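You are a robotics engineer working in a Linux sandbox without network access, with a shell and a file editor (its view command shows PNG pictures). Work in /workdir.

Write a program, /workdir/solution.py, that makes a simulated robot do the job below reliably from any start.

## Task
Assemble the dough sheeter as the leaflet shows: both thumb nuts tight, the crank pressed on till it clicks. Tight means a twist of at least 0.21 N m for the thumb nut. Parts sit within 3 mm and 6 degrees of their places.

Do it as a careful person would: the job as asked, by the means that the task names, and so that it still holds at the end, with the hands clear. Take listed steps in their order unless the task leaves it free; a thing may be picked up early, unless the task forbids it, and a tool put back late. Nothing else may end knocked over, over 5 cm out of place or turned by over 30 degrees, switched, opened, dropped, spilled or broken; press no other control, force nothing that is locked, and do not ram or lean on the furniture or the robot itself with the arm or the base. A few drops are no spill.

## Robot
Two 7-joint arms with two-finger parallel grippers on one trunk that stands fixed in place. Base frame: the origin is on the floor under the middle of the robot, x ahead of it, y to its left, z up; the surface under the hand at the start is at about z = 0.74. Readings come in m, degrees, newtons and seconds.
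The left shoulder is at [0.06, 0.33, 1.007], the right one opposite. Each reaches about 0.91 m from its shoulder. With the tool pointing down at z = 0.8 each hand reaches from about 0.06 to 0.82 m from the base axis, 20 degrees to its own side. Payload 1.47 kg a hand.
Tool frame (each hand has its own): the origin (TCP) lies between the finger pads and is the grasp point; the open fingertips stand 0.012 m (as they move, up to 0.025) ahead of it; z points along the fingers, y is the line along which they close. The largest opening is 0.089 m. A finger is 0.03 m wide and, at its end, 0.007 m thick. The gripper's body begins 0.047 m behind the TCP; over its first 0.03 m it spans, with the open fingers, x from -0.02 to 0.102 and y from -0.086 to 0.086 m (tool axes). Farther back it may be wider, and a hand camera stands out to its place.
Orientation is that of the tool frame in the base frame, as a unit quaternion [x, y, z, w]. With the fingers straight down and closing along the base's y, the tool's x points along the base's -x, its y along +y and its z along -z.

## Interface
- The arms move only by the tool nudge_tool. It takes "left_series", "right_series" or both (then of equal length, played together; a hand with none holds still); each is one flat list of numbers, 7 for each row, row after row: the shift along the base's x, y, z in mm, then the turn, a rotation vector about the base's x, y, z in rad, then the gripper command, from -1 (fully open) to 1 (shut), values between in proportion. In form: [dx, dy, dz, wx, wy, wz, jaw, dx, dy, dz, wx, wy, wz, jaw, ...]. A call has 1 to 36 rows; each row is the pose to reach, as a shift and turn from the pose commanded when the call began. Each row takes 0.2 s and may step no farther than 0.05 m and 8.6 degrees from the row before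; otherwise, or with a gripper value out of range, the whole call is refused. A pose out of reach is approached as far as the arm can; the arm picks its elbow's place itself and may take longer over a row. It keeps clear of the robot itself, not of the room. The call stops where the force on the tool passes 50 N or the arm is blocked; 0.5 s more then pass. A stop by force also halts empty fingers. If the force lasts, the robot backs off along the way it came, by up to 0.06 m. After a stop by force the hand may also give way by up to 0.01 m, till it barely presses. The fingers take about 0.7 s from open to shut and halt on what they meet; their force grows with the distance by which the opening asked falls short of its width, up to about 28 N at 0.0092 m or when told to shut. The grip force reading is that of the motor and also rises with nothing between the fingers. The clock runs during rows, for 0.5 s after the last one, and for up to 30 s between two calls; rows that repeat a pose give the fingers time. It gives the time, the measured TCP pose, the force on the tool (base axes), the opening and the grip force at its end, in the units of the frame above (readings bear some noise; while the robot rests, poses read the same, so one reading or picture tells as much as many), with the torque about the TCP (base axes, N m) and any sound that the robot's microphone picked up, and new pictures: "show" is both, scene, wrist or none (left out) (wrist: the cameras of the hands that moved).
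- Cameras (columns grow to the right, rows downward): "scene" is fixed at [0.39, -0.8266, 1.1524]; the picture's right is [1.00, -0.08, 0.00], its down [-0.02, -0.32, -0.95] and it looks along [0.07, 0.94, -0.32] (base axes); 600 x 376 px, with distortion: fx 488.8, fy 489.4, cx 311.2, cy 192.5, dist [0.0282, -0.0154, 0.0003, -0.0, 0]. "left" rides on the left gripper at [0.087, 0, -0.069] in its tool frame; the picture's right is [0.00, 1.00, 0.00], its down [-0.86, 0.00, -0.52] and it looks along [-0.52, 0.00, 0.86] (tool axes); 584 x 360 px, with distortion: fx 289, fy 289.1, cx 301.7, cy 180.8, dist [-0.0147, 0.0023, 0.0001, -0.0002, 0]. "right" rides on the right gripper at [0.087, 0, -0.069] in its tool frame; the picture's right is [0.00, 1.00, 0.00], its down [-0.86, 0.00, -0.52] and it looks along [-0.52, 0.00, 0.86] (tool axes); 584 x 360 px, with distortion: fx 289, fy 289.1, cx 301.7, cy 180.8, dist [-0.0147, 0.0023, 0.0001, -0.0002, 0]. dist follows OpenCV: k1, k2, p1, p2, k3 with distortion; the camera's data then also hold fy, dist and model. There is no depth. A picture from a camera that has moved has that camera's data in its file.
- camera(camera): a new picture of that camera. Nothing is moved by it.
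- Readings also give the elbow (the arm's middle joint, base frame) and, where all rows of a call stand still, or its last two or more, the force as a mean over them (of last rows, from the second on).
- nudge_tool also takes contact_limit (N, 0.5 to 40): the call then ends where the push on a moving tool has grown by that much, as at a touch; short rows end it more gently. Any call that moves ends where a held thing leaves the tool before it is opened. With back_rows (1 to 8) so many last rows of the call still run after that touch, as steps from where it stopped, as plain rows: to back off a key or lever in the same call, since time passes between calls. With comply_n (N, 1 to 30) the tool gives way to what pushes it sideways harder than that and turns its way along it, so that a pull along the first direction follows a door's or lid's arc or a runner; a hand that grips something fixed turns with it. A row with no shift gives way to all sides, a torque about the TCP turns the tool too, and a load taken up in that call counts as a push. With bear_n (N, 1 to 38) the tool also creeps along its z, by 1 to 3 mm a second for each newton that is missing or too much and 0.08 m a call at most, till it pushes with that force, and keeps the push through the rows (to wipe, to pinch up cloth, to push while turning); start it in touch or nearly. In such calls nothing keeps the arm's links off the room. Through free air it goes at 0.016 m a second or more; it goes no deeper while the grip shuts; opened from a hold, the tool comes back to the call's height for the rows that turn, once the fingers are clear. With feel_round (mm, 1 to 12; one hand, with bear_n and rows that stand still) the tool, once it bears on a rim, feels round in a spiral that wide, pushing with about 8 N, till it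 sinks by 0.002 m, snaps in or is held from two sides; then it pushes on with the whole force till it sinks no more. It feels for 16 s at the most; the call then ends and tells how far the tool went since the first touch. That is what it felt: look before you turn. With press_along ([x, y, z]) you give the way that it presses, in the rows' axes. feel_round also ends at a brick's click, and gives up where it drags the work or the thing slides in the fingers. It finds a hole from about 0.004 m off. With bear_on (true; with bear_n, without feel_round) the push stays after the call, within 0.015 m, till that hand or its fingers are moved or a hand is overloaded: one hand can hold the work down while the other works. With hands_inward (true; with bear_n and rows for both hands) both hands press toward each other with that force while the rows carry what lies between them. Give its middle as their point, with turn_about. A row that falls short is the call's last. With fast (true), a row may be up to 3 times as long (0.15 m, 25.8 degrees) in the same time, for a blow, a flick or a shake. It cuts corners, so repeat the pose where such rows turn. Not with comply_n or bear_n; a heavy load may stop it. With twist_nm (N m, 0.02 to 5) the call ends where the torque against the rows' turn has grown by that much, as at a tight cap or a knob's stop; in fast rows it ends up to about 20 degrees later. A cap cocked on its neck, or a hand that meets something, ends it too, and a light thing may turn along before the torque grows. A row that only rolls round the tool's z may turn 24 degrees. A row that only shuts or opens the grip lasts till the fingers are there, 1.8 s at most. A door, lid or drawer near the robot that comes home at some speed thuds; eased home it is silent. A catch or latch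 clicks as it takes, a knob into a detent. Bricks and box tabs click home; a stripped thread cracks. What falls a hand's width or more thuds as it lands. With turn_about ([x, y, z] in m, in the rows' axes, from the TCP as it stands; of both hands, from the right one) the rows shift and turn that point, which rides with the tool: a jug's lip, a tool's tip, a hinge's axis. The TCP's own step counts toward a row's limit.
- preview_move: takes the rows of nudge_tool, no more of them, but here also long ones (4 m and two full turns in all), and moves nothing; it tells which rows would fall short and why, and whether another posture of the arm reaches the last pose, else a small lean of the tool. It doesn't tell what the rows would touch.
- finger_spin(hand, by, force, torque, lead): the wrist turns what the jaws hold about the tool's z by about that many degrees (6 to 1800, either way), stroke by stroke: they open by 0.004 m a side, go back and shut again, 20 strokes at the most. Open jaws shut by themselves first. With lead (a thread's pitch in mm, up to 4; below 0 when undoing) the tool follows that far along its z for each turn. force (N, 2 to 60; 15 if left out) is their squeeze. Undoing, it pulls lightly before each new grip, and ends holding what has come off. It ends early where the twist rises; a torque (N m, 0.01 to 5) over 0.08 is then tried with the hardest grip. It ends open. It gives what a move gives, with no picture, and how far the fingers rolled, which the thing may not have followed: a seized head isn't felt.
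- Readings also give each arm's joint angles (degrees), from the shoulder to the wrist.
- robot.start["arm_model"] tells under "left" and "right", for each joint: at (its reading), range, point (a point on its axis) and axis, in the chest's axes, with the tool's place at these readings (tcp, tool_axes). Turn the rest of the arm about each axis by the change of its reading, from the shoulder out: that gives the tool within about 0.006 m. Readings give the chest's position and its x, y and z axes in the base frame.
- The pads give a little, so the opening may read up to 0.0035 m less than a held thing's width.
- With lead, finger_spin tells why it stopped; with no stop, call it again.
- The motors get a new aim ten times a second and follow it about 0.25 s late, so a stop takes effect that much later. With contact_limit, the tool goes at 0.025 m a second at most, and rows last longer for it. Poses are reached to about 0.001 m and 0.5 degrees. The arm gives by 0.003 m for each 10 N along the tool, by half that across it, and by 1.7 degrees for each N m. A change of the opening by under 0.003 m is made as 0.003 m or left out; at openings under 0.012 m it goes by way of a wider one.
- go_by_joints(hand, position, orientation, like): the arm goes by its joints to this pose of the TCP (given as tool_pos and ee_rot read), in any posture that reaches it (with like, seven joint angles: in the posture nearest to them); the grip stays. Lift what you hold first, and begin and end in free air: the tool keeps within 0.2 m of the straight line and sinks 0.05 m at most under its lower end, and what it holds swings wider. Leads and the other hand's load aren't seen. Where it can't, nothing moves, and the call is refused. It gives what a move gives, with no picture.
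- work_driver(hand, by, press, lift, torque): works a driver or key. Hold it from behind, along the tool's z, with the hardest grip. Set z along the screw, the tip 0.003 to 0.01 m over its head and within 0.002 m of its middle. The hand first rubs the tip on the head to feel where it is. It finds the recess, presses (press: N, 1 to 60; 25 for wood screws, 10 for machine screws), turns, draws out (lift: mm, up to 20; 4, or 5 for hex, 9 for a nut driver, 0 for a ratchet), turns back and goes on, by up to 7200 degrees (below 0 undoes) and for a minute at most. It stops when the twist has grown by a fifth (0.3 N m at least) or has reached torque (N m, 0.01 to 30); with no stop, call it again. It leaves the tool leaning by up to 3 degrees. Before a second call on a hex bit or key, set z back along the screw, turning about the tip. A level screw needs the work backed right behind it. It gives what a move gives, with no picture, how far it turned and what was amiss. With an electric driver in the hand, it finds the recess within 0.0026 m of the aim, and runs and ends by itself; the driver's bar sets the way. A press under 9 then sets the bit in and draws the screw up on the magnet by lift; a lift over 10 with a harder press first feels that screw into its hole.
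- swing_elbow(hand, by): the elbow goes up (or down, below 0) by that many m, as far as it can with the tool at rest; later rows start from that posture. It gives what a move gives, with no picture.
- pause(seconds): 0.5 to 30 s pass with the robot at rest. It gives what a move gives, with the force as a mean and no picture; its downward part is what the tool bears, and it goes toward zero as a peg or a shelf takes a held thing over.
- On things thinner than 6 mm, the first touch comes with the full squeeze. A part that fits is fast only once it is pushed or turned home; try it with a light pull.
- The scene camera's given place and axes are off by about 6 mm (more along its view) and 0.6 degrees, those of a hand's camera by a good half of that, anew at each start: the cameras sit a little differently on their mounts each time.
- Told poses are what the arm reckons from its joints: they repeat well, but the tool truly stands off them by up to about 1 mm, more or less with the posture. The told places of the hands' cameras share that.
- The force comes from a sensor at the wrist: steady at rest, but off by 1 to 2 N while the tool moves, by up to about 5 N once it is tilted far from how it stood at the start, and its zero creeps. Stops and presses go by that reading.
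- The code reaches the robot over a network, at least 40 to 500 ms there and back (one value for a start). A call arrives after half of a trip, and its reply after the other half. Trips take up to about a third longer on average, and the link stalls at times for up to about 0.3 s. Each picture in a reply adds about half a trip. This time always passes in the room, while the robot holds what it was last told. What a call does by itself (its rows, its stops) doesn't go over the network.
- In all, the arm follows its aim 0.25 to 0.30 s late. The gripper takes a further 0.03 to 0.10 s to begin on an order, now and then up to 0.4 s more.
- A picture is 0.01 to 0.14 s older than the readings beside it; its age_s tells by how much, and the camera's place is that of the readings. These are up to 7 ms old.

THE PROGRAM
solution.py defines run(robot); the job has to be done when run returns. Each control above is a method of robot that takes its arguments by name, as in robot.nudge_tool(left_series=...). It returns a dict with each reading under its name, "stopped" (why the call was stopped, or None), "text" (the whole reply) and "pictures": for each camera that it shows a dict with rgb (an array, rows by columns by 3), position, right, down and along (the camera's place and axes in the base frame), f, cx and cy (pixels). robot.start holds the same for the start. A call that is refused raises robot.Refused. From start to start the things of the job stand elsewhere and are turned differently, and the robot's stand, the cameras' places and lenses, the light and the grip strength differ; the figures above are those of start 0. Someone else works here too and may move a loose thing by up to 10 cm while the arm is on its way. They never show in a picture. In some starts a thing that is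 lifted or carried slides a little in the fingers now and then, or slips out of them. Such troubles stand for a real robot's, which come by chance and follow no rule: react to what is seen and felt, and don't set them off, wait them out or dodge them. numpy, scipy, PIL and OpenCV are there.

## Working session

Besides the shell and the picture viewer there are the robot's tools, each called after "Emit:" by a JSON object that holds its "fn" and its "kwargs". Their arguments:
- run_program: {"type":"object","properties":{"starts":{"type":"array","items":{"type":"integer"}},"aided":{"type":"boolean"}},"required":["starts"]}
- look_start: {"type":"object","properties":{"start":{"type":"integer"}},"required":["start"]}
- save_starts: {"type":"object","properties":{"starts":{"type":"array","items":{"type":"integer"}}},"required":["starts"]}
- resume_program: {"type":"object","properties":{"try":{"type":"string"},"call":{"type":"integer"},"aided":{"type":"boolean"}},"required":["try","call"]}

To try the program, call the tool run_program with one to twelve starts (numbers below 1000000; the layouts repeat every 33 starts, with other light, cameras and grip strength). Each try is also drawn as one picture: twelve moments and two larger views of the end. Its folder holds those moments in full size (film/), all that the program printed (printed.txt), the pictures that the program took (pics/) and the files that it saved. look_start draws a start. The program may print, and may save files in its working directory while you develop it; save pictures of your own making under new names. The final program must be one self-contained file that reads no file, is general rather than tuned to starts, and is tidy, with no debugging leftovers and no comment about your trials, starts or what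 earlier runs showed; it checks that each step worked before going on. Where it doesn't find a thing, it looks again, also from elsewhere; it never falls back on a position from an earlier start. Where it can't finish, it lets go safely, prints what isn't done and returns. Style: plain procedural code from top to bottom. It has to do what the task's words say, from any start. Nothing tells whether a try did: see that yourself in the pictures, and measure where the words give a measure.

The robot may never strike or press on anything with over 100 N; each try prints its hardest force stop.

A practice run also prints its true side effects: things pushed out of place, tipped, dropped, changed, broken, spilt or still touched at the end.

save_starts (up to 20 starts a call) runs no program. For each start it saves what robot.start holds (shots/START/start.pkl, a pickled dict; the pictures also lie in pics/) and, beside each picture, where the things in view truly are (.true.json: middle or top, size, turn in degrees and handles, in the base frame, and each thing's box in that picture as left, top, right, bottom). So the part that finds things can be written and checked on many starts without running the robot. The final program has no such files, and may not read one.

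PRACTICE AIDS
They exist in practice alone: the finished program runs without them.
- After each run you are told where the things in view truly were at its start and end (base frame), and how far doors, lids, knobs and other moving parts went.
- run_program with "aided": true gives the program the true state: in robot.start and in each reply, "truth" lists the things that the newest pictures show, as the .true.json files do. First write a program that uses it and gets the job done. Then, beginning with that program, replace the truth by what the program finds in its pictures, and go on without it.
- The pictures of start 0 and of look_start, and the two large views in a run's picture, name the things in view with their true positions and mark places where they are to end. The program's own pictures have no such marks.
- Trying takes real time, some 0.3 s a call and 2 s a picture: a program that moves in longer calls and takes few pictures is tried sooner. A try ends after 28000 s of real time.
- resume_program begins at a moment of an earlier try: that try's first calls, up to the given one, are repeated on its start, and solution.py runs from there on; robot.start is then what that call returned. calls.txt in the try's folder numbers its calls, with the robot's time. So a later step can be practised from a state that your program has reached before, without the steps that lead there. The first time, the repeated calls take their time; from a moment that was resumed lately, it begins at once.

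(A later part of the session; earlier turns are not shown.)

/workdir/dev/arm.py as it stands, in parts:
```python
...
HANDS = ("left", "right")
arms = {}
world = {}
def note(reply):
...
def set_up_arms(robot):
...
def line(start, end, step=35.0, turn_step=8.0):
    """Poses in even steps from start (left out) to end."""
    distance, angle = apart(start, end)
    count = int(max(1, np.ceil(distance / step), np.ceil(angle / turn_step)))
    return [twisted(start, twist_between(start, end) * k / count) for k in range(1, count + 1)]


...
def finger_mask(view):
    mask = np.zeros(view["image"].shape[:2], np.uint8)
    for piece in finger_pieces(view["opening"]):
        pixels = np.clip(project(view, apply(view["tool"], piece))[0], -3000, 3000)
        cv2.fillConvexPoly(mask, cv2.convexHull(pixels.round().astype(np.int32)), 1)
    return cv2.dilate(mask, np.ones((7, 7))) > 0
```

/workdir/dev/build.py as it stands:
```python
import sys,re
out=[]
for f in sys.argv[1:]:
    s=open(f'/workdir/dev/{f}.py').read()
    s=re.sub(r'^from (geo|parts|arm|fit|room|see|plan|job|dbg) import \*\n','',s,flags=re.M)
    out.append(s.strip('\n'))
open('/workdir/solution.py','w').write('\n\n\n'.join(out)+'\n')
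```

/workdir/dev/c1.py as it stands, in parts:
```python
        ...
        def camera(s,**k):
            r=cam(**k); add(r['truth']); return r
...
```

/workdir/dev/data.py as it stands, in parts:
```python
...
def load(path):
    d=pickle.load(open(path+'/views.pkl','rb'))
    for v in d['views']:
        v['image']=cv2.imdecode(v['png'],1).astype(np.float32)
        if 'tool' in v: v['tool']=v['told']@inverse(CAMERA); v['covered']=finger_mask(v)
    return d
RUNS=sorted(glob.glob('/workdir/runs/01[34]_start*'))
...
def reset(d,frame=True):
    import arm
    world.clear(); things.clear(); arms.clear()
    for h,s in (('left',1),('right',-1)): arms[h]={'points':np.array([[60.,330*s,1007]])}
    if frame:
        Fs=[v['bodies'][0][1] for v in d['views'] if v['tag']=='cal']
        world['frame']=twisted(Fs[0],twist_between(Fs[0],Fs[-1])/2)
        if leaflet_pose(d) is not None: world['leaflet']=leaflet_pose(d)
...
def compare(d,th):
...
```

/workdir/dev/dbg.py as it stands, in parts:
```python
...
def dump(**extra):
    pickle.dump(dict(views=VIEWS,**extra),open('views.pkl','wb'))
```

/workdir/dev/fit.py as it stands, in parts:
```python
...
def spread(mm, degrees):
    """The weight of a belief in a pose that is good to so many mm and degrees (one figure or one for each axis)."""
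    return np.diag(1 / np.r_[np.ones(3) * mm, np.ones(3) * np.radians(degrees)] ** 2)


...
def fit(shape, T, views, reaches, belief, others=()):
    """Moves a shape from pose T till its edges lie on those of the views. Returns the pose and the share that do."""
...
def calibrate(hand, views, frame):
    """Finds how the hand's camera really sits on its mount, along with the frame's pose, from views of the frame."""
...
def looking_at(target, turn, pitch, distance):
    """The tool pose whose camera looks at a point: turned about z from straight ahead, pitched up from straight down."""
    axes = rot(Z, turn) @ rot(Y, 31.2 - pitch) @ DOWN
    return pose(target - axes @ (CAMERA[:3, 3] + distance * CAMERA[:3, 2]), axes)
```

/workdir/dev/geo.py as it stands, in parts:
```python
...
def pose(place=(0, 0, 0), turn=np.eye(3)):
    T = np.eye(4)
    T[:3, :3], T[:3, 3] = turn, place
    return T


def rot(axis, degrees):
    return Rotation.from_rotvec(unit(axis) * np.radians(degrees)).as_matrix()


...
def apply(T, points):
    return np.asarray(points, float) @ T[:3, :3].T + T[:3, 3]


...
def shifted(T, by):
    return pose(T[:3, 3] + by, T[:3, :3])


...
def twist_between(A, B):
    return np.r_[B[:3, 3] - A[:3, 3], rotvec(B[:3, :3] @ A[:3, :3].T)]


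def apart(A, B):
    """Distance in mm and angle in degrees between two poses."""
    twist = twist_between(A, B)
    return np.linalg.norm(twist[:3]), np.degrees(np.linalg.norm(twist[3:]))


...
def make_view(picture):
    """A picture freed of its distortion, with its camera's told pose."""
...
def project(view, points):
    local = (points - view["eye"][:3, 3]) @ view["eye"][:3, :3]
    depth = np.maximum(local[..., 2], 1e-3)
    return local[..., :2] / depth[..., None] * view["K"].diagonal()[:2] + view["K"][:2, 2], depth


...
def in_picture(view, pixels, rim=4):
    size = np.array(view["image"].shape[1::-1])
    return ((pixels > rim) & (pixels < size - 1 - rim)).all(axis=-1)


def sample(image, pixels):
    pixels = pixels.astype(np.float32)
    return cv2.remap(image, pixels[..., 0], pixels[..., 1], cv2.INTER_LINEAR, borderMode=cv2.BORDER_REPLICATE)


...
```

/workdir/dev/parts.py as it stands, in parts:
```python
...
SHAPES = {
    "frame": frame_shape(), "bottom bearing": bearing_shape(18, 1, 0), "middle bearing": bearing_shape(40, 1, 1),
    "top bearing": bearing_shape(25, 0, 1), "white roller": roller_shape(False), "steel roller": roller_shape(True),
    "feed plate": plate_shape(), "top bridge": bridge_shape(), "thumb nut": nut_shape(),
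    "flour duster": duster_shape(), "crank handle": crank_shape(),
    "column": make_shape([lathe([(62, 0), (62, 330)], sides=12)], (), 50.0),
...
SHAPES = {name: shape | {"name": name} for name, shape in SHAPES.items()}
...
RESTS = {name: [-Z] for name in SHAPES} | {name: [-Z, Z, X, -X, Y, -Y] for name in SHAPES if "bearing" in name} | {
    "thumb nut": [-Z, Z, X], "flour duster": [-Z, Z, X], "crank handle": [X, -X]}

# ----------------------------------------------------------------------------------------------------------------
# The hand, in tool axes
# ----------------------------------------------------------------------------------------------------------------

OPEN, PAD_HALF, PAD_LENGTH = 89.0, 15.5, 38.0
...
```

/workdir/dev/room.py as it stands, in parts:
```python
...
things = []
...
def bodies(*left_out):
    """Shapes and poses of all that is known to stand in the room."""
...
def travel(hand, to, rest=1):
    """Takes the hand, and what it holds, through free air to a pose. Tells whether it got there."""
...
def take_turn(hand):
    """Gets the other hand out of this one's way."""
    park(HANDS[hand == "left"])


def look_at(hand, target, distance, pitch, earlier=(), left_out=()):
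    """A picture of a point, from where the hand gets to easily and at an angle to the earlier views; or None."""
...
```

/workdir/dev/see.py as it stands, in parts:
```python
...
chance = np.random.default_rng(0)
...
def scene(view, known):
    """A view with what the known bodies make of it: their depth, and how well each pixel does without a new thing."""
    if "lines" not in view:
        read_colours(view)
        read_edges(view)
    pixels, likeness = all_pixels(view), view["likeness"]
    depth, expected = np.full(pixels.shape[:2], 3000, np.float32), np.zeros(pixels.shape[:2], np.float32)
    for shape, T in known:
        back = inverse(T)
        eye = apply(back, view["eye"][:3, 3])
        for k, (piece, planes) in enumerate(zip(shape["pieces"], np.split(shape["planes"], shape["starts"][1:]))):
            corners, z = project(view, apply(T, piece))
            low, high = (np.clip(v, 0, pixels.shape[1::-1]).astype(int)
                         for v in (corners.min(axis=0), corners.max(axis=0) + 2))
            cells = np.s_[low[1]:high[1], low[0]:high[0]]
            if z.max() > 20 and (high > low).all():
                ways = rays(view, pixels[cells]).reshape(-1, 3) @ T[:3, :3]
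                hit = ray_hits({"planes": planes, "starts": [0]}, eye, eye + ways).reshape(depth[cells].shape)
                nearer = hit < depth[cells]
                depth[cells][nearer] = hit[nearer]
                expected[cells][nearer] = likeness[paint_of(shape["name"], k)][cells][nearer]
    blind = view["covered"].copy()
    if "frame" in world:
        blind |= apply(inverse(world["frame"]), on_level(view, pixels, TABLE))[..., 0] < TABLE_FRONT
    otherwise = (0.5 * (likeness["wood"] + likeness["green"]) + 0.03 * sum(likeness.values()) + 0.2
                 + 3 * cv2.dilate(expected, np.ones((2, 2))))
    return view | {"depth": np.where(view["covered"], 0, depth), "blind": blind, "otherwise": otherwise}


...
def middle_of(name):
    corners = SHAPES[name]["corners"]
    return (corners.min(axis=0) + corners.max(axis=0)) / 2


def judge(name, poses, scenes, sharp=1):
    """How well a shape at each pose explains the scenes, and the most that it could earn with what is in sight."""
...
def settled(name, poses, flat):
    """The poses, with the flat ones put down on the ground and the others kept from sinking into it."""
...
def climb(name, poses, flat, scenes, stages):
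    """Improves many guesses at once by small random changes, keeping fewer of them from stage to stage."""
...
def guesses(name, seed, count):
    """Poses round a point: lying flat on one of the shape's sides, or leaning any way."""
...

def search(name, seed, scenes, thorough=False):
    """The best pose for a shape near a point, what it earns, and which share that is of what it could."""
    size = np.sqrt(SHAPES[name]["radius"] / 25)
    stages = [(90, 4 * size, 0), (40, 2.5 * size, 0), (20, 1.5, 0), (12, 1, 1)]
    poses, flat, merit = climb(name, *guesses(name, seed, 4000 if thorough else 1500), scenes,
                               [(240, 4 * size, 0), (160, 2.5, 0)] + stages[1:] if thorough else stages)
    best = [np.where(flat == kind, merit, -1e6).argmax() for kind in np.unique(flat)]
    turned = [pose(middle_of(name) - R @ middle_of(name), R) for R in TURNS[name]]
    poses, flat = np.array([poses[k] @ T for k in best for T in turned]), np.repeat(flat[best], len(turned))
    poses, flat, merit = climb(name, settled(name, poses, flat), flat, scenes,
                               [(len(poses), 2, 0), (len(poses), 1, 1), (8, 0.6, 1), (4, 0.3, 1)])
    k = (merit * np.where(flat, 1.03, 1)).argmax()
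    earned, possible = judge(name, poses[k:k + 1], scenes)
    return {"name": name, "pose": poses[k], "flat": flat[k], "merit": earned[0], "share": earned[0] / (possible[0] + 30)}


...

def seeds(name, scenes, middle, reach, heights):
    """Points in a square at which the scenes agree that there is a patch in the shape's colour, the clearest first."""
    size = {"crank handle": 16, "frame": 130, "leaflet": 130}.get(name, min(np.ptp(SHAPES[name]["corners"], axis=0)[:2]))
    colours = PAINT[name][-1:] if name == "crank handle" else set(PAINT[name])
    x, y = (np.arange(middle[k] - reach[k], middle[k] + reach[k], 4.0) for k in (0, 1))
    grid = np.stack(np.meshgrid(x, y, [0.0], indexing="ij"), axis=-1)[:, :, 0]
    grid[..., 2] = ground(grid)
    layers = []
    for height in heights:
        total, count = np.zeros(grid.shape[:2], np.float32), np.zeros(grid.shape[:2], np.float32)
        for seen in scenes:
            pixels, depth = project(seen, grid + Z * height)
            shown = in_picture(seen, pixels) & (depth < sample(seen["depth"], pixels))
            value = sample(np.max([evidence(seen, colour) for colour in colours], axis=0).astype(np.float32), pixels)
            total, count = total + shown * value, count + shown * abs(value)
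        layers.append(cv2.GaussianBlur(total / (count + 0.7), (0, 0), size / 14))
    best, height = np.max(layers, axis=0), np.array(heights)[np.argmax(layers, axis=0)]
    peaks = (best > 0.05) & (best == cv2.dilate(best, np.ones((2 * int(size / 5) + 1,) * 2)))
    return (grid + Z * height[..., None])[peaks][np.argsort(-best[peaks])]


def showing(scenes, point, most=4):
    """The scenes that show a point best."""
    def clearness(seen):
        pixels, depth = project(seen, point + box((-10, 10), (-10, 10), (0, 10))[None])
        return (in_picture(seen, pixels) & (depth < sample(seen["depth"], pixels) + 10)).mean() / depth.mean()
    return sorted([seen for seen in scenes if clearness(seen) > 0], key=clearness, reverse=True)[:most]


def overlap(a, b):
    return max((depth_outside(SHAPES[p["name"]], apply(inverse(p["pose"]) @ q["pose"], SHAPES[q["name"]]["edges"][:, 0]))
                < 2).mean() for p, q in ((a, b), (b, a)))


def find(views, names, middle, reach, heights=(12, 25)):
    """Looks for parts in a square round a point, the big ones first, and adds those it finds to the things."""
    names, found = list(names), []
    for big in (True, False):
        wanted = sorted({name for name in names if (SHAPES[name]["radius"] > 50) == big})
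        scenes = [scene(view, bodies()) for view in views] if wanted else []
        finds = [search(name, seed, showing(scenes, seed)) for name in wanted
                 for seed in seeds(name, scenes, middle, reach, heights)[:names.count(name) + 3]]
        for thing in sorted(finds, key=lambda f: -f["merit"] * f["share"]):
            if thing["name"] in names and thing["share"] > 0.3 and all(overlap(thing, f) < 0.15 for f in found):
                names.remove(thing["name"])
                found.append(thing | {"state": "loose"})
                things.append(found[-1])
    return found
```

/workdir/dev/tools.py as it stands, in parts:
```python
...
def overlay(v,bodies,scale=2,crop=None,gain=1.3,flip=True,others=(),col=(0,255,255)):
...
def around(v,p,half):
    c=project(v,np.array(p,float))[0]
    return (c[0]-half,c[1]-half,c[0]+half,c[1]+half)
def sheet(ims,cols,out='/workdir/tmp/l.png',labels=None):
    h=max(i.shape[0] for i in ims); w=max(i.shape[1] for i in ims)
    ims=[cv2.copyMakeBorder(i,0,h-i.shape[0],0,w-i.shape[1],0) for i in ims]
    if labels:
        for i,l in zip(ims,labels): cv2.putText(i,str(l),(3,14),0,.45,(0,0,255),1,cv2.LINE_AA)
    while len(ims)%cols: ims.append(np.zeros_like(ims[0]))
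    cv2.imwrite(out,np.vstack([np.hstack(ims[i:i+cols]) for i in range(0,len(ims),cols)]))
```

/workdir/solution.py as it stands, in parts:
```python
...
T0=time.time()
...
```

View /workdir/tmp/l.png

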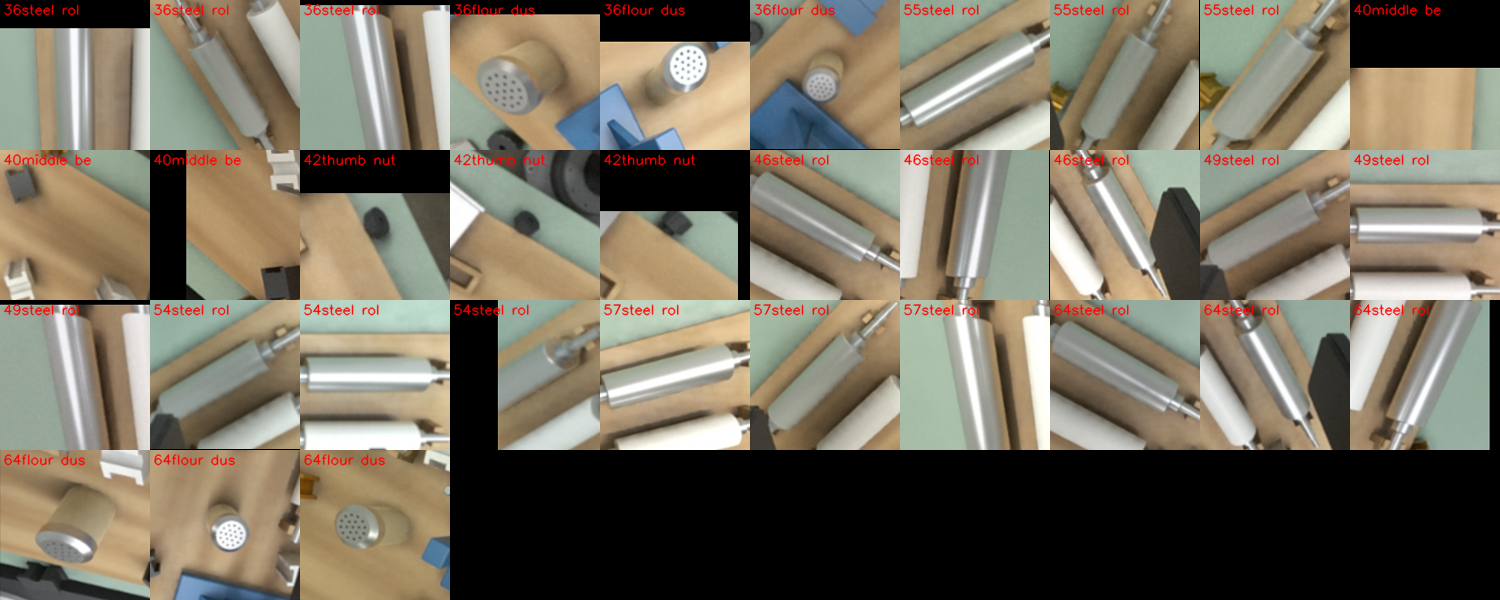

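```bash
cd /workdir/dev; python3 - <<'E'
s=open('see.py').read()
a=s.index('def search('); b=s.index('def seeds(')
s=s[:a]+'''def polished(name, T, flat, scenes):
    belief = spread((3, 3, 1), (0.2, 0.2, 8)) if flat else spread(3, 6)
    return fit(SHAPES[name], T, scenes, (3, 2.5, 2, 2, 1.5, 1.5), belief, scenes[0]["known"])[0]


def search(name, seed, scenes, thorough=False):
    """The best pose for a shape near a point, what it earns, and which share that is of what it could."""
    size = np.sqrt(SHAPES[name]["radius"] / 25)
    stages = [(240, 4 * size, 0), (160, 2.5, 0)] if thorough else [(90, 4 * size, 0)]
    poses, flat, merit = climb(name, *guesses(name, seed, 4000 if thorough else 1500), scenes,
                               stages + [(40, 2.5 * size, 0), (20, 1.5, 0), (12, 1, 1)])
    best = [np.where(flat == kind, merit, -1e6).argmax() for kind in np.unique(flat)]
    poses = np.array([poses[k] @ T for k in best for T in [np.eye(4), *LOOKALIKES.get(name, ())]])
    flat = np.repeat(flat[best], len(poses) // len(best))
    if not flat.all():
        poses, flat = np.concatenate([poses, poses[flat]]), np.r_[flat, ~flat[flat]]
    poses, flat, merit = climb(name, settled(name, poses, flat), flat, scenes,
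                               [(len(poses), 2.5, 0), (len(poses), 1.2, 1), (6, 0.6, 1)])
    poses = np.array([polished(name, T, level, scenes) for T, level in zip(poses, flat)])
    earned, possible = judge(name, poses, scenes)
    k = (earned * np.where(flat, 1.04, 1)).argmax()
    return {"name": name, "pose": poses[k], "flat": flat[k], "merit": earned[k], "share": earned[k] / (possible[k] + 30)}


'''+s[b:]
a=s.index('def find(')
s=s[:a]+'''def find(views, names, middle, reach, heights=(12, 25, 45)):
    """Looks for parts in a rectangle round a point, the big ones first, and adds those it finds to the things."""
    names, found = list(names), []
    for big, enough, spare in ((True, 0.45, 2), (True, 0.33, 4), (False, 0.45, 2), (False, 0.33, 5)):
        wanted = sorted({name for name in names if (SHAPES[name]["radius"] > 50) == big})
        scenes = [scene(view, bodies()) for view in views] if wanted else []
        finds = [search(name, seed, showing(scenes, seed)) for name in wanted
                 for seed in seeds(name, scenes, middle, reach, heights)[:names.count(name) + spare]]
        for thing in sorted(finds, key=lambda f: -f["merit"] * f["share"]):
            if thing["name"] in names and thing["share"] > enough and all(overlap(thing, f) < 0.1 for f in found):
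                names.remove(thing["name"])
                found.append(thing | {"state": "loose"})
                things.append(found[-1])
    return found
'''
s=s.replace('"blind": blind, "otherwise": otherwise}','"blind": blind, "otherwise": otherwise,\n                   "known": known}')
open('see.py','w').write(s)
s=open('parts.py').read()
s=s.replace('''"crank handle": [X, -X]}
''','''"crank handle": [X, -X]}
# Turns after which a part looks nearly the same.
LOOKALIKES = {"bottom bearing": [pose(turn=rot(X, 180))], "top bearing": [pose(turn=rot(X, 180))],
              "thumb nut": [pose((0, 0, z), rot(X, 180)) for z in (0, 4.8)], "steel roller": [pose(turn=rot(Z, 180))],
              "flour duster": [pose((0, 0, z), rot(X, 180)) for z in (0, -13.8)]}
''')
open('parts.py','w').write(s)
E
export OMP_NUM_THREADS=1 OPENBLAS_NUM_THREADS=1; python3 t2.py
cat > t4.py <<'E'
from data import *
from see import *
import time,sys,os
from multiprocessing import Pool
def one(r):
    d=load(r); reset(d); out=[]
    if 'leaflet' not in world: world['leaflet']=shifted(world['frame'],(240,-50,-12))
    things.extend(pickle.load(open(f'../tmp/found{r[-2:]}.pkl','rb')))
    cl=[v for v in d['views'] if v['tag']=='close']
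    for a,b in zip(cl[::2],cl[1::2]):
        t=a['thing']; c=1000*np.array(t['centre'])
        me=[th for th in things if th['name']==t['name'] and np.linalg.norm(apply(th['pose'],middle_of(th['name']))-c)<30]
        sc=[scene(v,bodies(*me)) for v in (a,b)]; t0=time.time()
        res=[search(t['name'],c+np.r_[chance.normal(size=2)*3,0] if t['name']!='crank handle' else apply(me[0]['pose'],SHAPES['crank handle']['pieces'][-1].mean(0)),sc,True) for k in range(2)]
        cm=[compare(d,th) for th in res]; dt=(time.time()-t0)/2
        out.append((r[-2:],t['name'],t['tilt'],[x[1] for x in cm],[x[2] for x in cm],[x['share'] for x in res],[bool(x['flat']) for x in res],dt,[overlay(v,[(SHAPES[t['name']],res[0]['pose'])],scale=1.5 if max(t['size'])<.1 else .5,crop=around(v,c,50 if max(t['size'])<.1 else 150),gain=1.1) for v in (a,b)]))
    return out
if __name__=='__main__':
    with Pool(2) as p: R=sum(p.map(one,[r for r in RUNS if len(sys.argv)<2 or r[-2:] in sys.argv[1:]]),[])
    pickle.dump(R,open('../tmp/close.pkl','wb'))
    print(len(R),'mean time',np.mean([x[7] for x in R]))
    for n in sorted({x[1] for x in R}):
        X=[x for x in R if x[1]==n]; print(n,len(X),'pos',np.round(np.percentile([x[3] for x in X],[50,100]),1),'tilt',np.round(np.percentile(np.abs([x[4] for x in X]),[50,100]),1),'share',np.round(np.percentile([x[5] for x in X],[0,50,100]),2))
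    bad=[x for x in R if max(x[3])>3 or np.abs(x[4]).max()>4]
    for x in bad: print(x[:3],np.round(x[3],1),np.round(x[4]),np.round(x[5],2),x[6])
    if bad: sheet(sum([x[8] for x in bad],[]),10,labels=[f'{x[0]} {x[2]}' for x in bad for k in (0,1)])
E
python3 t4.py
```

```text
36 20s found 15 min share 0.37
55 17s found 15 min share 0.42
33 16s found 15 min share 0.40
39 19s found 15 min share 0.42
40 15s found 15 min share 0.43
    top bridge at [  91. -306.    2.] err 8.1 0 tilt 0 share 0.69 merit 4193
    feed plate at [-145. -439.    1.] err 4.0 0 tilt 0 share 0.58 merit 3256
42 19s found 15 min share 0.35
    thumb nut at [-192. -298.   -3.] err 5.3 -54 tilt 54 share 0.35 merit 200
43 18s found 15 min share 0.36
    white roller at [ 19. 281.  30.] err 4.7 0 tilt 90 share 0.65 merit 2766
    steel roller at [ 89. 282.  29.] err 3.8 1 tilt 90 share 0.45 merit 2067
    middle bearing at [-179.  285.   24.] err 5.7 1 tilt 0 share 0.49 merit 701
    thumb nut at [-224.   86.   -1.] err 5.3 -1 tilt 180 share 0.49 merit 317
    bottom bearing at [-180.  342.    9.] err 3.7 0 tilt 0 share 0.48 merit 316
46 15s found 15 min share 0.44
49 15s found 15 min share 0.40
54 17s found 15 min share 0.44
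57 17s found 15 min share 0.48
    top bearing at [-204.  302.   -2.] err 4.0 -0 tilt 90 share 0.51 merit 496
61 19s found 15 min share 0.41
63 18s found 15 min share 0.40
64 19s found 15 min share 0.42
103 mean time 0.25452352148815266
bottom bearing 15 pos [1.4 3.4] tilt [0.1 0.8] share [0.41 0.62 0.65]
crank handle 5 pos [1.3 2.1] tilt [0.1 0.1] share [0.42 0.47 0.49]
feed plate 12 pos [1.5 4.9] tilt [0.1 2.6] share [0.52 0.64 0.7 ]
flour duster 10 pos [1.6 4.2] tilt [0.1 1. ] share [0.42 0.51 0.64]
middle bearing 17 pos [1.4 3.6] tilt [0.  2.7] share [0.07 0.57 0.65]
steel roller 4 pos [1.2 2.2] tilt [0.2 0.3] share [0.51 0.53 0.56]
thumb nut 18 pos [1.6 2.6] tilt [0.6 4. ] share [0.5  0.62 0.68]
top bearing 12 pos [1.6 2.3] tilt [0.  1.5] share [0.51 0.58 0.61]
top bridge 7 pos [1.7 9. ] tilt [0.4 9.5] share [0.6  0.71 0.73]
white roller 3 pos [1.8 2.3] tilt [0.3 0.4] share [0.65 0.67 0.69]
('40', 'feed plate', 21) [2.9 4.9] [ 0. -3.] [0.52 0.53] [False, False]
('40', 'flour duster', 89) [4.2 4.2] [0. 0.] [0.51 0.51] [False, False]
('40', 'top bridge', 0) [9.  4.7] [ 2. 10.] [0.6 0.6] [False, False]
('43', 'bottom bearing', 0) [3.4 3.4] [0. 0.] [0.41 0.41] [True, True]
('43', 'middle bearing', 0) [3.6 2.9] [0. 3.] [0.41 0.43] [True, False]
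```

```bash
cd /workdir/dev; grep -h mount ../runs/01[34]*/log.txt | cut -c7-110; python3 - <<'E'
from data import *
ims=[]
for r,h in (('40','right'),('43','left')):
    d=load([x for x in RUNS if x[-2:]==r][0])
    for v in d['views']:
        if v['tag']=='cal' and v['hand']==h: ims.append(overlay(v,[(SHAPES['frame'],v['bodies'][0][1])],scale=1.3,crop=around(v,v['bodies'][0][1][:3,3]+(0,0,50),180),gain=1,flip=False))
sheet(ims,3)
E
```

```text
right mount [-0.96 -2.01  4.31 -0.09  0.1   0.24] frame [ 0.55 -0.11  0.55  0.02  0.05  0.09]
left mount [ 0.1   1.53  7.64  0.17  0.15 -0.04] frame [-0.04  1.15 -0.36  0.08  0.1  -0.18]
right mount [-2.25 -0.07 -8.62 -0.18  0.06 -0.26] frame [ 0.05  1.25 -0.42  0.04 -0.02 -0.  ]
left mount [ 1.21  0.64  7.08 -0.17  0.43  0.04] frame [-0.63  0.59  0.93  0.04 -0.04 -0.05]
right mount [ 2.06 -2.49 -4.7  -0.32  0.21 -0.02] frame [ 0.12  1.18  0.7  -0.02 -0.03  0.12]
left mount [-1.85 -1.78 -4.92 -0.13 -0.26 -0.05] frame [-0.07  1.06  0.56 -0.09  0.03  0.3 ]
right mount [ 1.17 -0.57 -1.61 -0.12 -0.14  0.04] frame [ 1.39  0.32  0.3  -0.   -0.03 -0.08]
left mount [-1.76  1.41 -2.28  0.17 -0.02  0.25] frame [ 0.7   1.11  0.41 -0.02 -0.01  0.14]
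right mount [ 3.03 -1.03  3.54 -0.3   0.2   0.4 ] frame [ 0.18  1.58 -0.36 -0.   -0.06 -0.47]
left mount [-1.37  2.15  3.09 -0.23  0.17 -0.18] frame [ 1.8   0.33 -0.54 -0.02 -0.01  0.03]
right mount [ 0.34  1.1   0.83 -0.51 -0.43 -0.14] frame [-0.31 -0.93  0.51 -0.01  0.03  0.18]
left mount [ 0.74  0.15 -3.05 -0.07  0.24 -0.02] frame [ 0.19 -1.27 -1.11  0.02 -0.01 -0.24]
right mount [-2.59 -1.87 -1.67 -0.33  0.11 -0.19] frame [-1.1   0.4   0.54  0.07  0.01  0.17]
left mount [-0.9   1.59 -0.13 -0.47 -0.78 -0.37] frame [-0.7   0.04  1.92  0.02  0.05  0.53]
right mount [ 4.   -1.27  2.08 -0.29 -0.03 -0.13] frame [ 0.04  2.25  0.27  0.05 -0.05  0.1 ]
left mount [ 1.17  1.41  0.14 -0.09  0.17 -0.03] frame [-0.94  0.83  0.14  0.02 -0.   -0.04]
right mount [ 1.07 -3.79 -0.23 -0.2   0.16  0.48] frame [ 1.54  0.51  1.11 -0.   -0.05  0.17]
left mount [-0.5   0.75  1.   -0.27  0.26 -0.19] frame [-0.18  1.8  -0.42  0.01  0.02 -0.12]
right mount [ 0.   -1.75 -3.41 -0.46  0.09 -0.14] frame [ 1.07  0.21 -0.34  0.03 -0.01  0.17]
left mount [-0.16  0.49 -3.93 -0.52  0.28  0.02] frame [ 0.34  1.21 -0.17 -0.02  0.01  0.09]
right mount [-0.03  0.68  1.56 -0.35  0.08 -0.1 ] frame [ 1.23  0.98 -0.04  0.03 -0.02 -0.04]
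left mount [ 2.57 -3.37  1.25 -0.05  0.25  0.02] frame [ 1.1   0.61  0.06  0.06 -0.04 -0.23]
right mount [-2.16  1.25  2.6  -0.1   0.25  0.02] frame [ 0.66  1.47 -0.46  0.05 -0.04  0.01]
left mount [ 5.14 -2.1  -1.54 -0.29  0.02 -0.39] frame [-0.75  0.25  0.19  0.   -0.03 -0.09]
right mount [-1.07  0.68 -0.86  0.01 -0.32  0.04] frame [ 0.78  0.09  1.14  0.02 -0.03  0.12]
left mount [ 1.45  0.45  3.57 -0.27  0.03 -0.1 ] frame [1.16 2.44 0.98 0.01 0.01 0.15]
right mount [ 1.47 -0.39  3.24 -0.27  0.28 -0.09] frame [-0.34 -1.12  0.61  0.03 -0.04 -0.03]
left mount [-1.62  3.23  2.32  0.06  0.29  0.08] frame [ 0.57 -1.83 -0.28 -0.02 -0.02  0.04]
```

View /workdir/tmp/l.png

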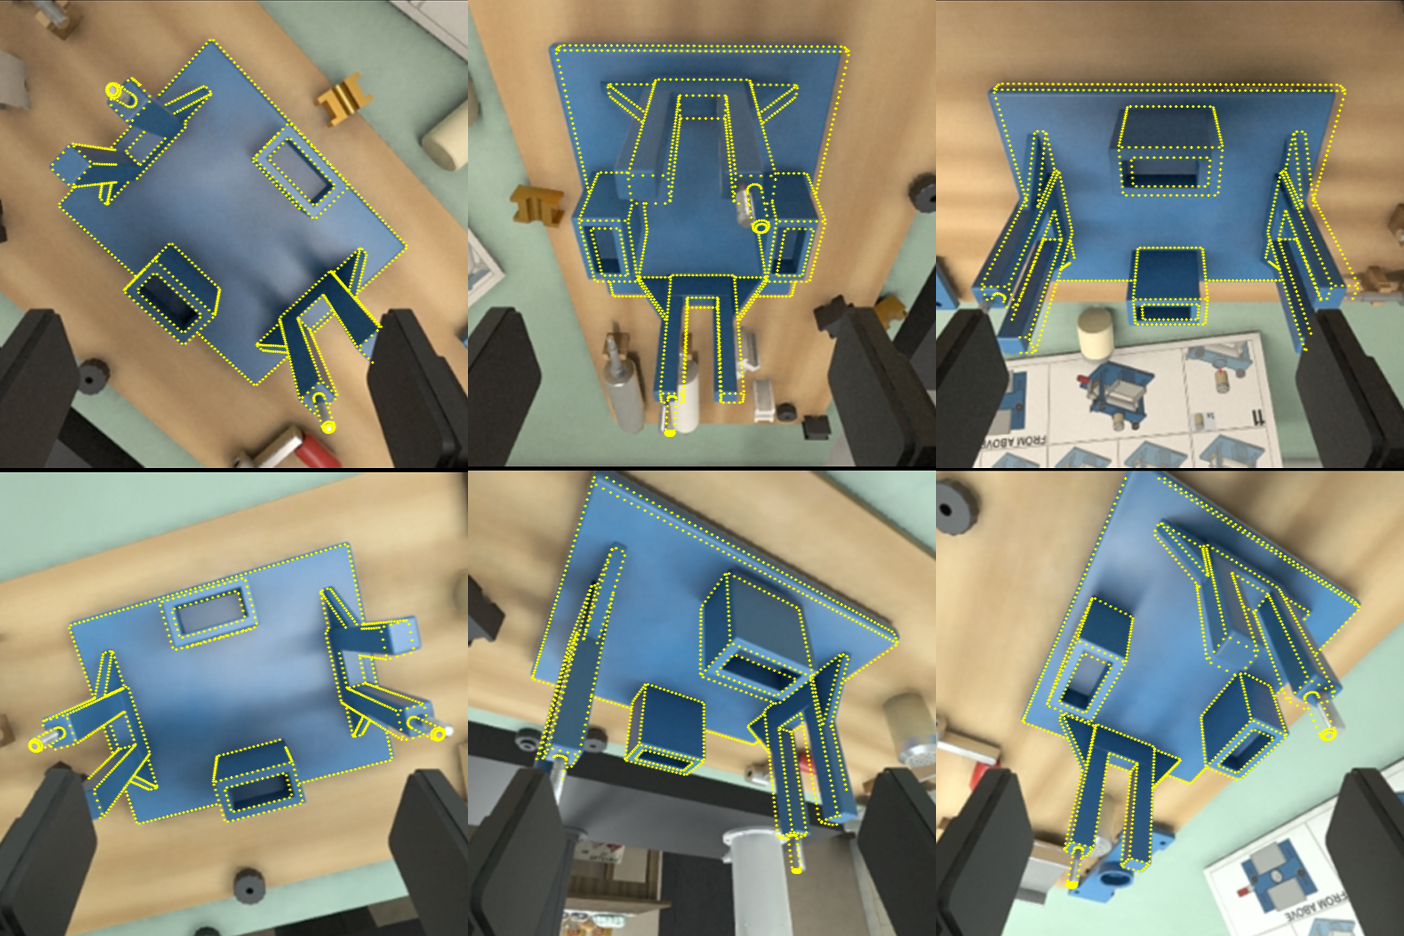

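```bash
cd /workdir/dev; cat > dbg.py <<'E'
import pickle, time, traceback
VIEWS=[]; T0=time.time(); NOW=[0,0]
def log(*a):
    with open('log.txt','a') as f: print(f'{NOW[1]:4d} {NOW[0]:5.0f}',*[np.round(x,1) if isinstance(x,np.ndarray) else round(float(x),2) if isinstance(x,(float,np.floating)) else x for x in a],file=f)
def tw(A,B): t=twist_between(A,B); return np.r_[t[:3],np.degrees(t[3:])]
def keep(v,tag,bodies=()):
    w={k:v[k] for k in ('K','eye','told','tool','opening','hand') if k in v}
    w.update(tag=tag,call=NOW[1],bodies=list(bodies),png=cv2.imencode('.png',np.clip(v['image']+.5,0,255).astype(np.uint8))[1])
    VIEWS.append(w); return w
def dump(**extra):
    pickle.dump(dict(views=VIEWS,**extra),open('views.pkl','wb'))
def brief(r):
    return ' | '.join(l[:150].replace('the force on the tool changed by as much as was asked','TOUCH') for l in r['text'].split('\n')[1:] if not l.startswith(('left','right','chest')))
class Logged:
    def __init__(s,robot): s.r=robot; s.start=robot.start; s.Refused=robot.Refused; s.truth={}; s.last=None
    def __getattr__(s,k):
        f=getattr(s.r,k)
        def g(**a):
            NOW[1]+=1
            try: r=f(**a)
            except s.Refused as e: log('REFUSED',k,str(e)[:200]); raise
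            NOW[0]=r.get('t',NOW[0])
            if r.get('truth'): s.last=r['truth']
            if r.get('stopped') or 'heard' in r['text']: log('  >>',k,[x for x in a if 'series' in x or x=='hand'],brief(r),*[np.array(r[h+'_force']) for h in HANDS])
            return r
        return g
E
cat > c2.py <<'E'
def run(robot):
    robot=Logged(robot); set_up_arms(robot)
    old=straighten
    def st(h): log('straighten',h,arms[h]['joints'],arms[h]['tool'][:3,3]); old(h); log('   ->',arms[h]['joints'])
    globals()['straighten']=st
    log([a['tool'][:3,3].round() for a in arms.values()])
    for h,s in (('right',-1),('left',1)):
        eye=np.array((430,230*s,1230)); tgt=eye+500*(rot(Y,-15)@-Z)
        log(h,travel(h,looking_at(tgt,180,-15,500),rest=2),arms[h]['joints'])
    f=[t for t in robot.camera(camera='left')['truth'] if t['name']=='sheeter frame'][0]
    F=world['frame']=pose((1000*f['centre'][0],1000*f['centre'][1],752))
    world['leaflet']=shifted(F,(205,-50,-12))
    def look2(h):
        a=arms[h]; out=[]
        for k in range(4):
            b=a['tool']; j=a['joints']; r=note(robot.camera(camera=h)); v=make_view(r['pictures'][h]); v.update(hand=h,told=v['eye'],tool=a['tool'],opening=a['opening']); v['covered']=finger_mask(v)
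            T,q=fit(SHAPES['frame'],out[-1] if out else F,[v],(14,12,10,8,6,5,4,3,2,2,1.5,1.5),spread(8,2)); out.append(T)
            log('   pic',r['t'],r['pictures'][h].get('age_s'),'moved',np.array(apart(b,a['tool']))*10,'joints',a['joints']-j,'frame',tw(F,T),q)
        return v
    globals()['look']=look2
    for h,s in (('right',-1),('left',1)):
        take_turn(h); vs=[]
        for p in (10,40,40):
            vs.append(look_at(h,F[:3,3]+(0,0,50),260,p,vs)); log(h,arms[h]['joints'],tw(arms[h]['aim'],arms[h]['tool']))
        F2=calibrate(h,vs,F); log(h,'mount',tw(np.eye(4),arms[h]['mount']),'frame',tw(F,F2))
        for v in vs: log('    res',tw(F2,fit(SHAPES['frame'],F2,[v],(5,4,3,2,2,1.5,1.5),spread(8,2))[0]))
E
python3 build.py geo parts arm fit room dbg c2
```

```text
(no output)
```

Emit:
{"fn": "run_program", "kwargs": {"starts": [42,43], "aided": true}}

```text
start 42: the program crashed; ended at 26 s after 13 calls; force stops 1, the hardest at 64 N; side effects: none; picture: runs/015_start42/film.png
truly, at the start (base frame, m): bottom bearing middle [0.28, -0.043, 0.756], turned -104.0 degrees; bottom bearing middle [0.301, 0.24, 0.761], turned 124.0 degrees; middle bearing middle [0.629, 0.061, 0.757], turned -41.0 degrees; middle bearing middle [0.487, 0.077, 0.772], turned -82.0 degrees; top bearing middle [0.337, 0.091, 0.765], turned -86.0 degrees; top bearing middle [0.416, 0.099, 0.765], turned -113.0 degrees; white roller middle [0.494, 0.21, 0.779], turned 0.0 degrees; steel roller middle [0.564, 0.199, 0.779], turned 0.0 degrees; feed plate middle [0.475, -0.41, 0.772], turned -90.0 degrees; feed plate middle [0.347, -0.465, 0.77], turned 172.0 degrees; top bridge middle [0.568, -0.37, 0.77], turned -90.0 degrees; flour duster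 middle [0.5, -0.239, 0.78], turned 63.0 degrees; thumb nut middle [0.305, 0.001, 0.76], turned 57.0 degrees; thumb nut middle [0.285, -0.368, 0.753], turned 117.0 degrees; crank handle middle [0.353, -0.255, 0.763], turned 0.0 degrees; sheeter frame middle [0.475, -0.07, 0.825], turned -90.0 degrees
truly, at the end (base frame, m): bottom bearing middle [0.28, -0.043, 0.756], turned -104.0 degrees; bottom bearing middle [0.301, 0.24, 0.761], turned 124.0 degrees; middle bearing middle [0.629, 0.061, 0.757], turned -41.0 degrees; middle bearing middle [0.487, 0.077, 0.772], turned -82.0 degrees; top bearing middle [0.337, 0.091, 0.765], turned -86.0 degrees; top bearing middle [0.416, 0.099, 0.765], turned -113.0 degrees; white roller middle [0.494, 0.21, 0.779], turned 0.0 degrees; steel roller middle [0.564, 0.199, 0.779], turned 0.0 degrees; feed plate middle [0.475, -0.41, 0.772], turned -90.0 degrees; feed plate middle [0.347, -0.465, 0.77], turned 172.0 degrees; top bridge middle [0.568, -0.37, 0.77], turned -90.0 degrees; flour duster middle [0.5, -0.239, 0.78], turned 63.0 degrees; thumb nut middle [0.305, 0.001, 0.76], turned 57.0 degrees; thumb nut middle [0.285, -0.368, 0.753], turned 117.0 degrees; crank handle middle [0.353, -0.255, 0.763], turned 0.0 degrees; sheeter frame middle [0.475, -0.07, 0.825], turned -90.0 degrees
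Traceback (most recent call last):
  File "solution.py", line 870, in run
    vs.append(look_at(h,F[:3,3]+(0,0,50),260,p,vs)); log(h,arms[h]['joints'],tw(arms[h]['aim'],arms[h]['tool']))
              ~~~~~~~^^^^^^^^^^^^^^^^^^^^^^^^^^^^^
  File "solution.py", line 815, in look_at
    return look(hand)
  File "solution.py", line 862, in look2
    b=a['tool']; j=a['joints']; r=note(robot.camera(camera=h)); v=make_view(r['pictures'][h]); v.update(hand=h,told=v['eye'],tool=a['tool'],opening=a['opening']); v['covered']=finger_mask(v)
                                  ~~~~^^^^^^^^^^^^^^^^^^^^^^^^
  File "solution.py", line 429, in note
    arm["tool"] = pose(1000 * np.array(reply[hand + "_tool_pos"]),
                                       ~~~~~^^^^^^^^^^^^^^^^^^^^
KeyError: 'left_tool_pos'

start 43: the program crashed; ended at 25 s after 12 calls; force stops 0; side effects: none; picture: runs/015_start43/film.png
truly, at the start (base frame, m): bottom bearing middle [0.297, 0.374, 0.761], turned 30.0 degrees; bottom bearing middle [0.363, 0.268, 0.761], turned -23.0 degrees; middle bearing middle [0.296, 0.315, 0.772], turned -32.0 degrees; middle bearing middle [0.302, 0.446, 0.772], turned -67.0 degrees; top bearing middle [0.437, 0.184, 0.765], turned -45.0 degrees; top bearing middle [0.445, 0.471, 0.751], turned 92.0 degrees; white roller middle [0.494, 0.31, 0.779], turned 0.0 degrees; steel roller middle [0.564, 0.299, 0.779], turned 0.0 degrees; feed plate middle [0.475, -0.31, 0.772], turned -90.0 degrees; feed plate middle [0.342, -0.351, 0.771], turned -4.0 degrees; top bridge middle [0.568, -0.27, 0.77], turned -90.0 degrees; flour duster middle [0.499, -0.167, 0.78], turned 33.0 degrees; thumb nut middle [0.31, 0.063, 0.76], turned -166.0 degrees; thumb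 nut middle [0.251, 0.119, 0.748], turned 113.0 degrees; crank handle middle [0.353, -0.155, 0.763], turned 0.0 degrees; sheeter frame middle [0.475, 0.03, 0.825], turned -90.0 degrees
truly, at the end (base frame, m): bottom bearing middle [0.297, 0.374, 0.761], turned 30.0 degrees; bottom bearing middle [0.363, 0.268, 0.761], turned -23.0 degrees; middle bearing middle [0.296, 0.315, 0.772], turned -32.0 degrees; top bearing middle [0.437, 0.184, 0.765], turned -45.0 degrees; top bearing middle [0.445, 0.471, 0.751], turned 92.0 degrees; white roller middle [0.494, 0.31, 0.779], turned 0.0 degrees; steel roller middle [0.564, 0.299, 0.779], turned 0.0 degrees; feed plate middle [0.475, -0.31, 0.772], turned -90.0 degrees; feed plate middle [0.342, -0.351, 0.771], turned -4.0 degrees; top bridge middle [0.568, -0.27, 0.77], turned -90.0 degrees; flour duster middle [0.499, -0.167, 0.78], turned 33.0 degrees; thumb nut middle [0.31, 0.063, 0.76], turned -166.0 degrees; thumb nut middle [0.251, 0.119, 0.748], turned 113.0 degrees; crank handle middle [0.353, -0.155, 0.763], turned 0.0 degrees; sheeter frame middle [0.475, 0.03, 0.825], turned -90.0 degrees; sheeter board middle [0.45, 0.03, 0.76], turned -90.0 degrees
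Traceback (most recent call last):
  File "solution.py", line 870, in run
    vs.append(look_at(h,F[:3,3]+(0,0,50),260,p,vs)); log(h,arms[h]['joints'],tw(arms[h]['aim'],arms[h]['tool']))
              ~~~~~~~^^^^^^^^^^^^^^^^^^^^^^^^^^^^^
  File "solution.py", line 815, in look_at
    return look(hand)
  File "solution.py", line 862, in look2
    b=a['tool']; j=a['joints']; r=note(robot.camera(camera=h)); v=make_view(r['pictures'][h]); v.update(hand=h,told=v['eye'],tool=a['tool'],opening=a['opening']); v['covered']=finger_mask(v)
                                  ~~~~^^^^^^^^^^^^^^^^^^^^^^^^
  File "solution.py", line 429, in note
    arm["tool"] = pose(1000 * np.array(reply[hand + "_tool_pos"]),
                                       ~~~~~^^^^^^^^^^^^^^^^^^^^
KeyError: 'left_tool_pos'
```

```bash
cd /workdir; head -8 runs/015_start42/log.txt; cat runs/015_start43/log.txt
```

```text
   0     0 [array([ 435.,  160., 1041.]), array([ 406., -222., 1102.])]
   0     0 straighten right [  78.9  -34.5  -43.4  115.2  -22.9   91.2 -139.5] [ 406.5 -221.8 1101.8]
   2     5    -> [ 17.5 -21.8  -0.2 116.6   0.   85.4   0.2]
   3     8 right True [  9.5 -53.7   9.7 153.1  -9.2  36.3  23.5]
   6    16 left True [ -1.  -55.9  18.2 153.2   6.6  35.8  12.1]
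  10    22   >> nudge_tool ['left_series'] stops so far: 1, the hardest at 64 N | stopped in row 2 (left hand): the force on the tool passed its limit at 64 N (the readings are from after the stop); the commanded pose is now the mea [0.3 0.6 0.3] [0.3 0.6 0.4]
   0     0 [array([ 411.,  342., 1074.]), array([ 463.,    4., 1025.])]
   3     8 right True [ -0.9 -55.7  18.1 153.1   6.2  36.2  12.3]
   6    17 left True [ 27.8 -52.8  -4.4 151.8 -31.7  41.2  40.3]
```

```bash
cd /workdir/dev; python3 - <<'E'
from data import *
ims=[];l=[]
for r in [RUNS[k] for k in (5,4,1,12)]:
    d=load(r); reset(d); F=world['frame']
    x,y=np.meshgrid(np.arange(900,-500,-3.),np.arange(900,-1100,-3.),indexing='ij'); P=np.dstack([x+F[0,3],y+F[1,3],0*x+740])
    acc=np.zeros(x.shape+(3,)); w=np.zeros(x.shape)
    for v in d['views']:
        if v['tag']=='close': continue
        px,dep=project(v,P); ok=in_picture(v,px)&(dep>20)&(sample(v['covered'].astype(np.float32),np.clip(px,-9,999))<.5)
        ww=ok*(300/np.maximum(dep,1))**8; acc+=sample(v['image'],np.clip(px,-9,999))*ww[...,None]; w+=ww
    im=(acc/np.maximum(w,1e-12)[...,None])[...,::-1].astype(np.uint8).copy()
    for yy in (500,600,700,-500,-600,-700): cv2.line(im,(int((900-yy)/3),0),(int((900-yy)/3),500),(0,0,255),1)
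    for xx in (-200,-300,500,600): cv2.line(im,(0,int((900-xx)/3)),(700,int((900-xx)/3)),(0,0,255),1)
    ims.append(im); l.append(r[-2:]+str(F[:2,3].round()))
sheet(ims,2,labels=l)
E
```

```text
(no output)
```

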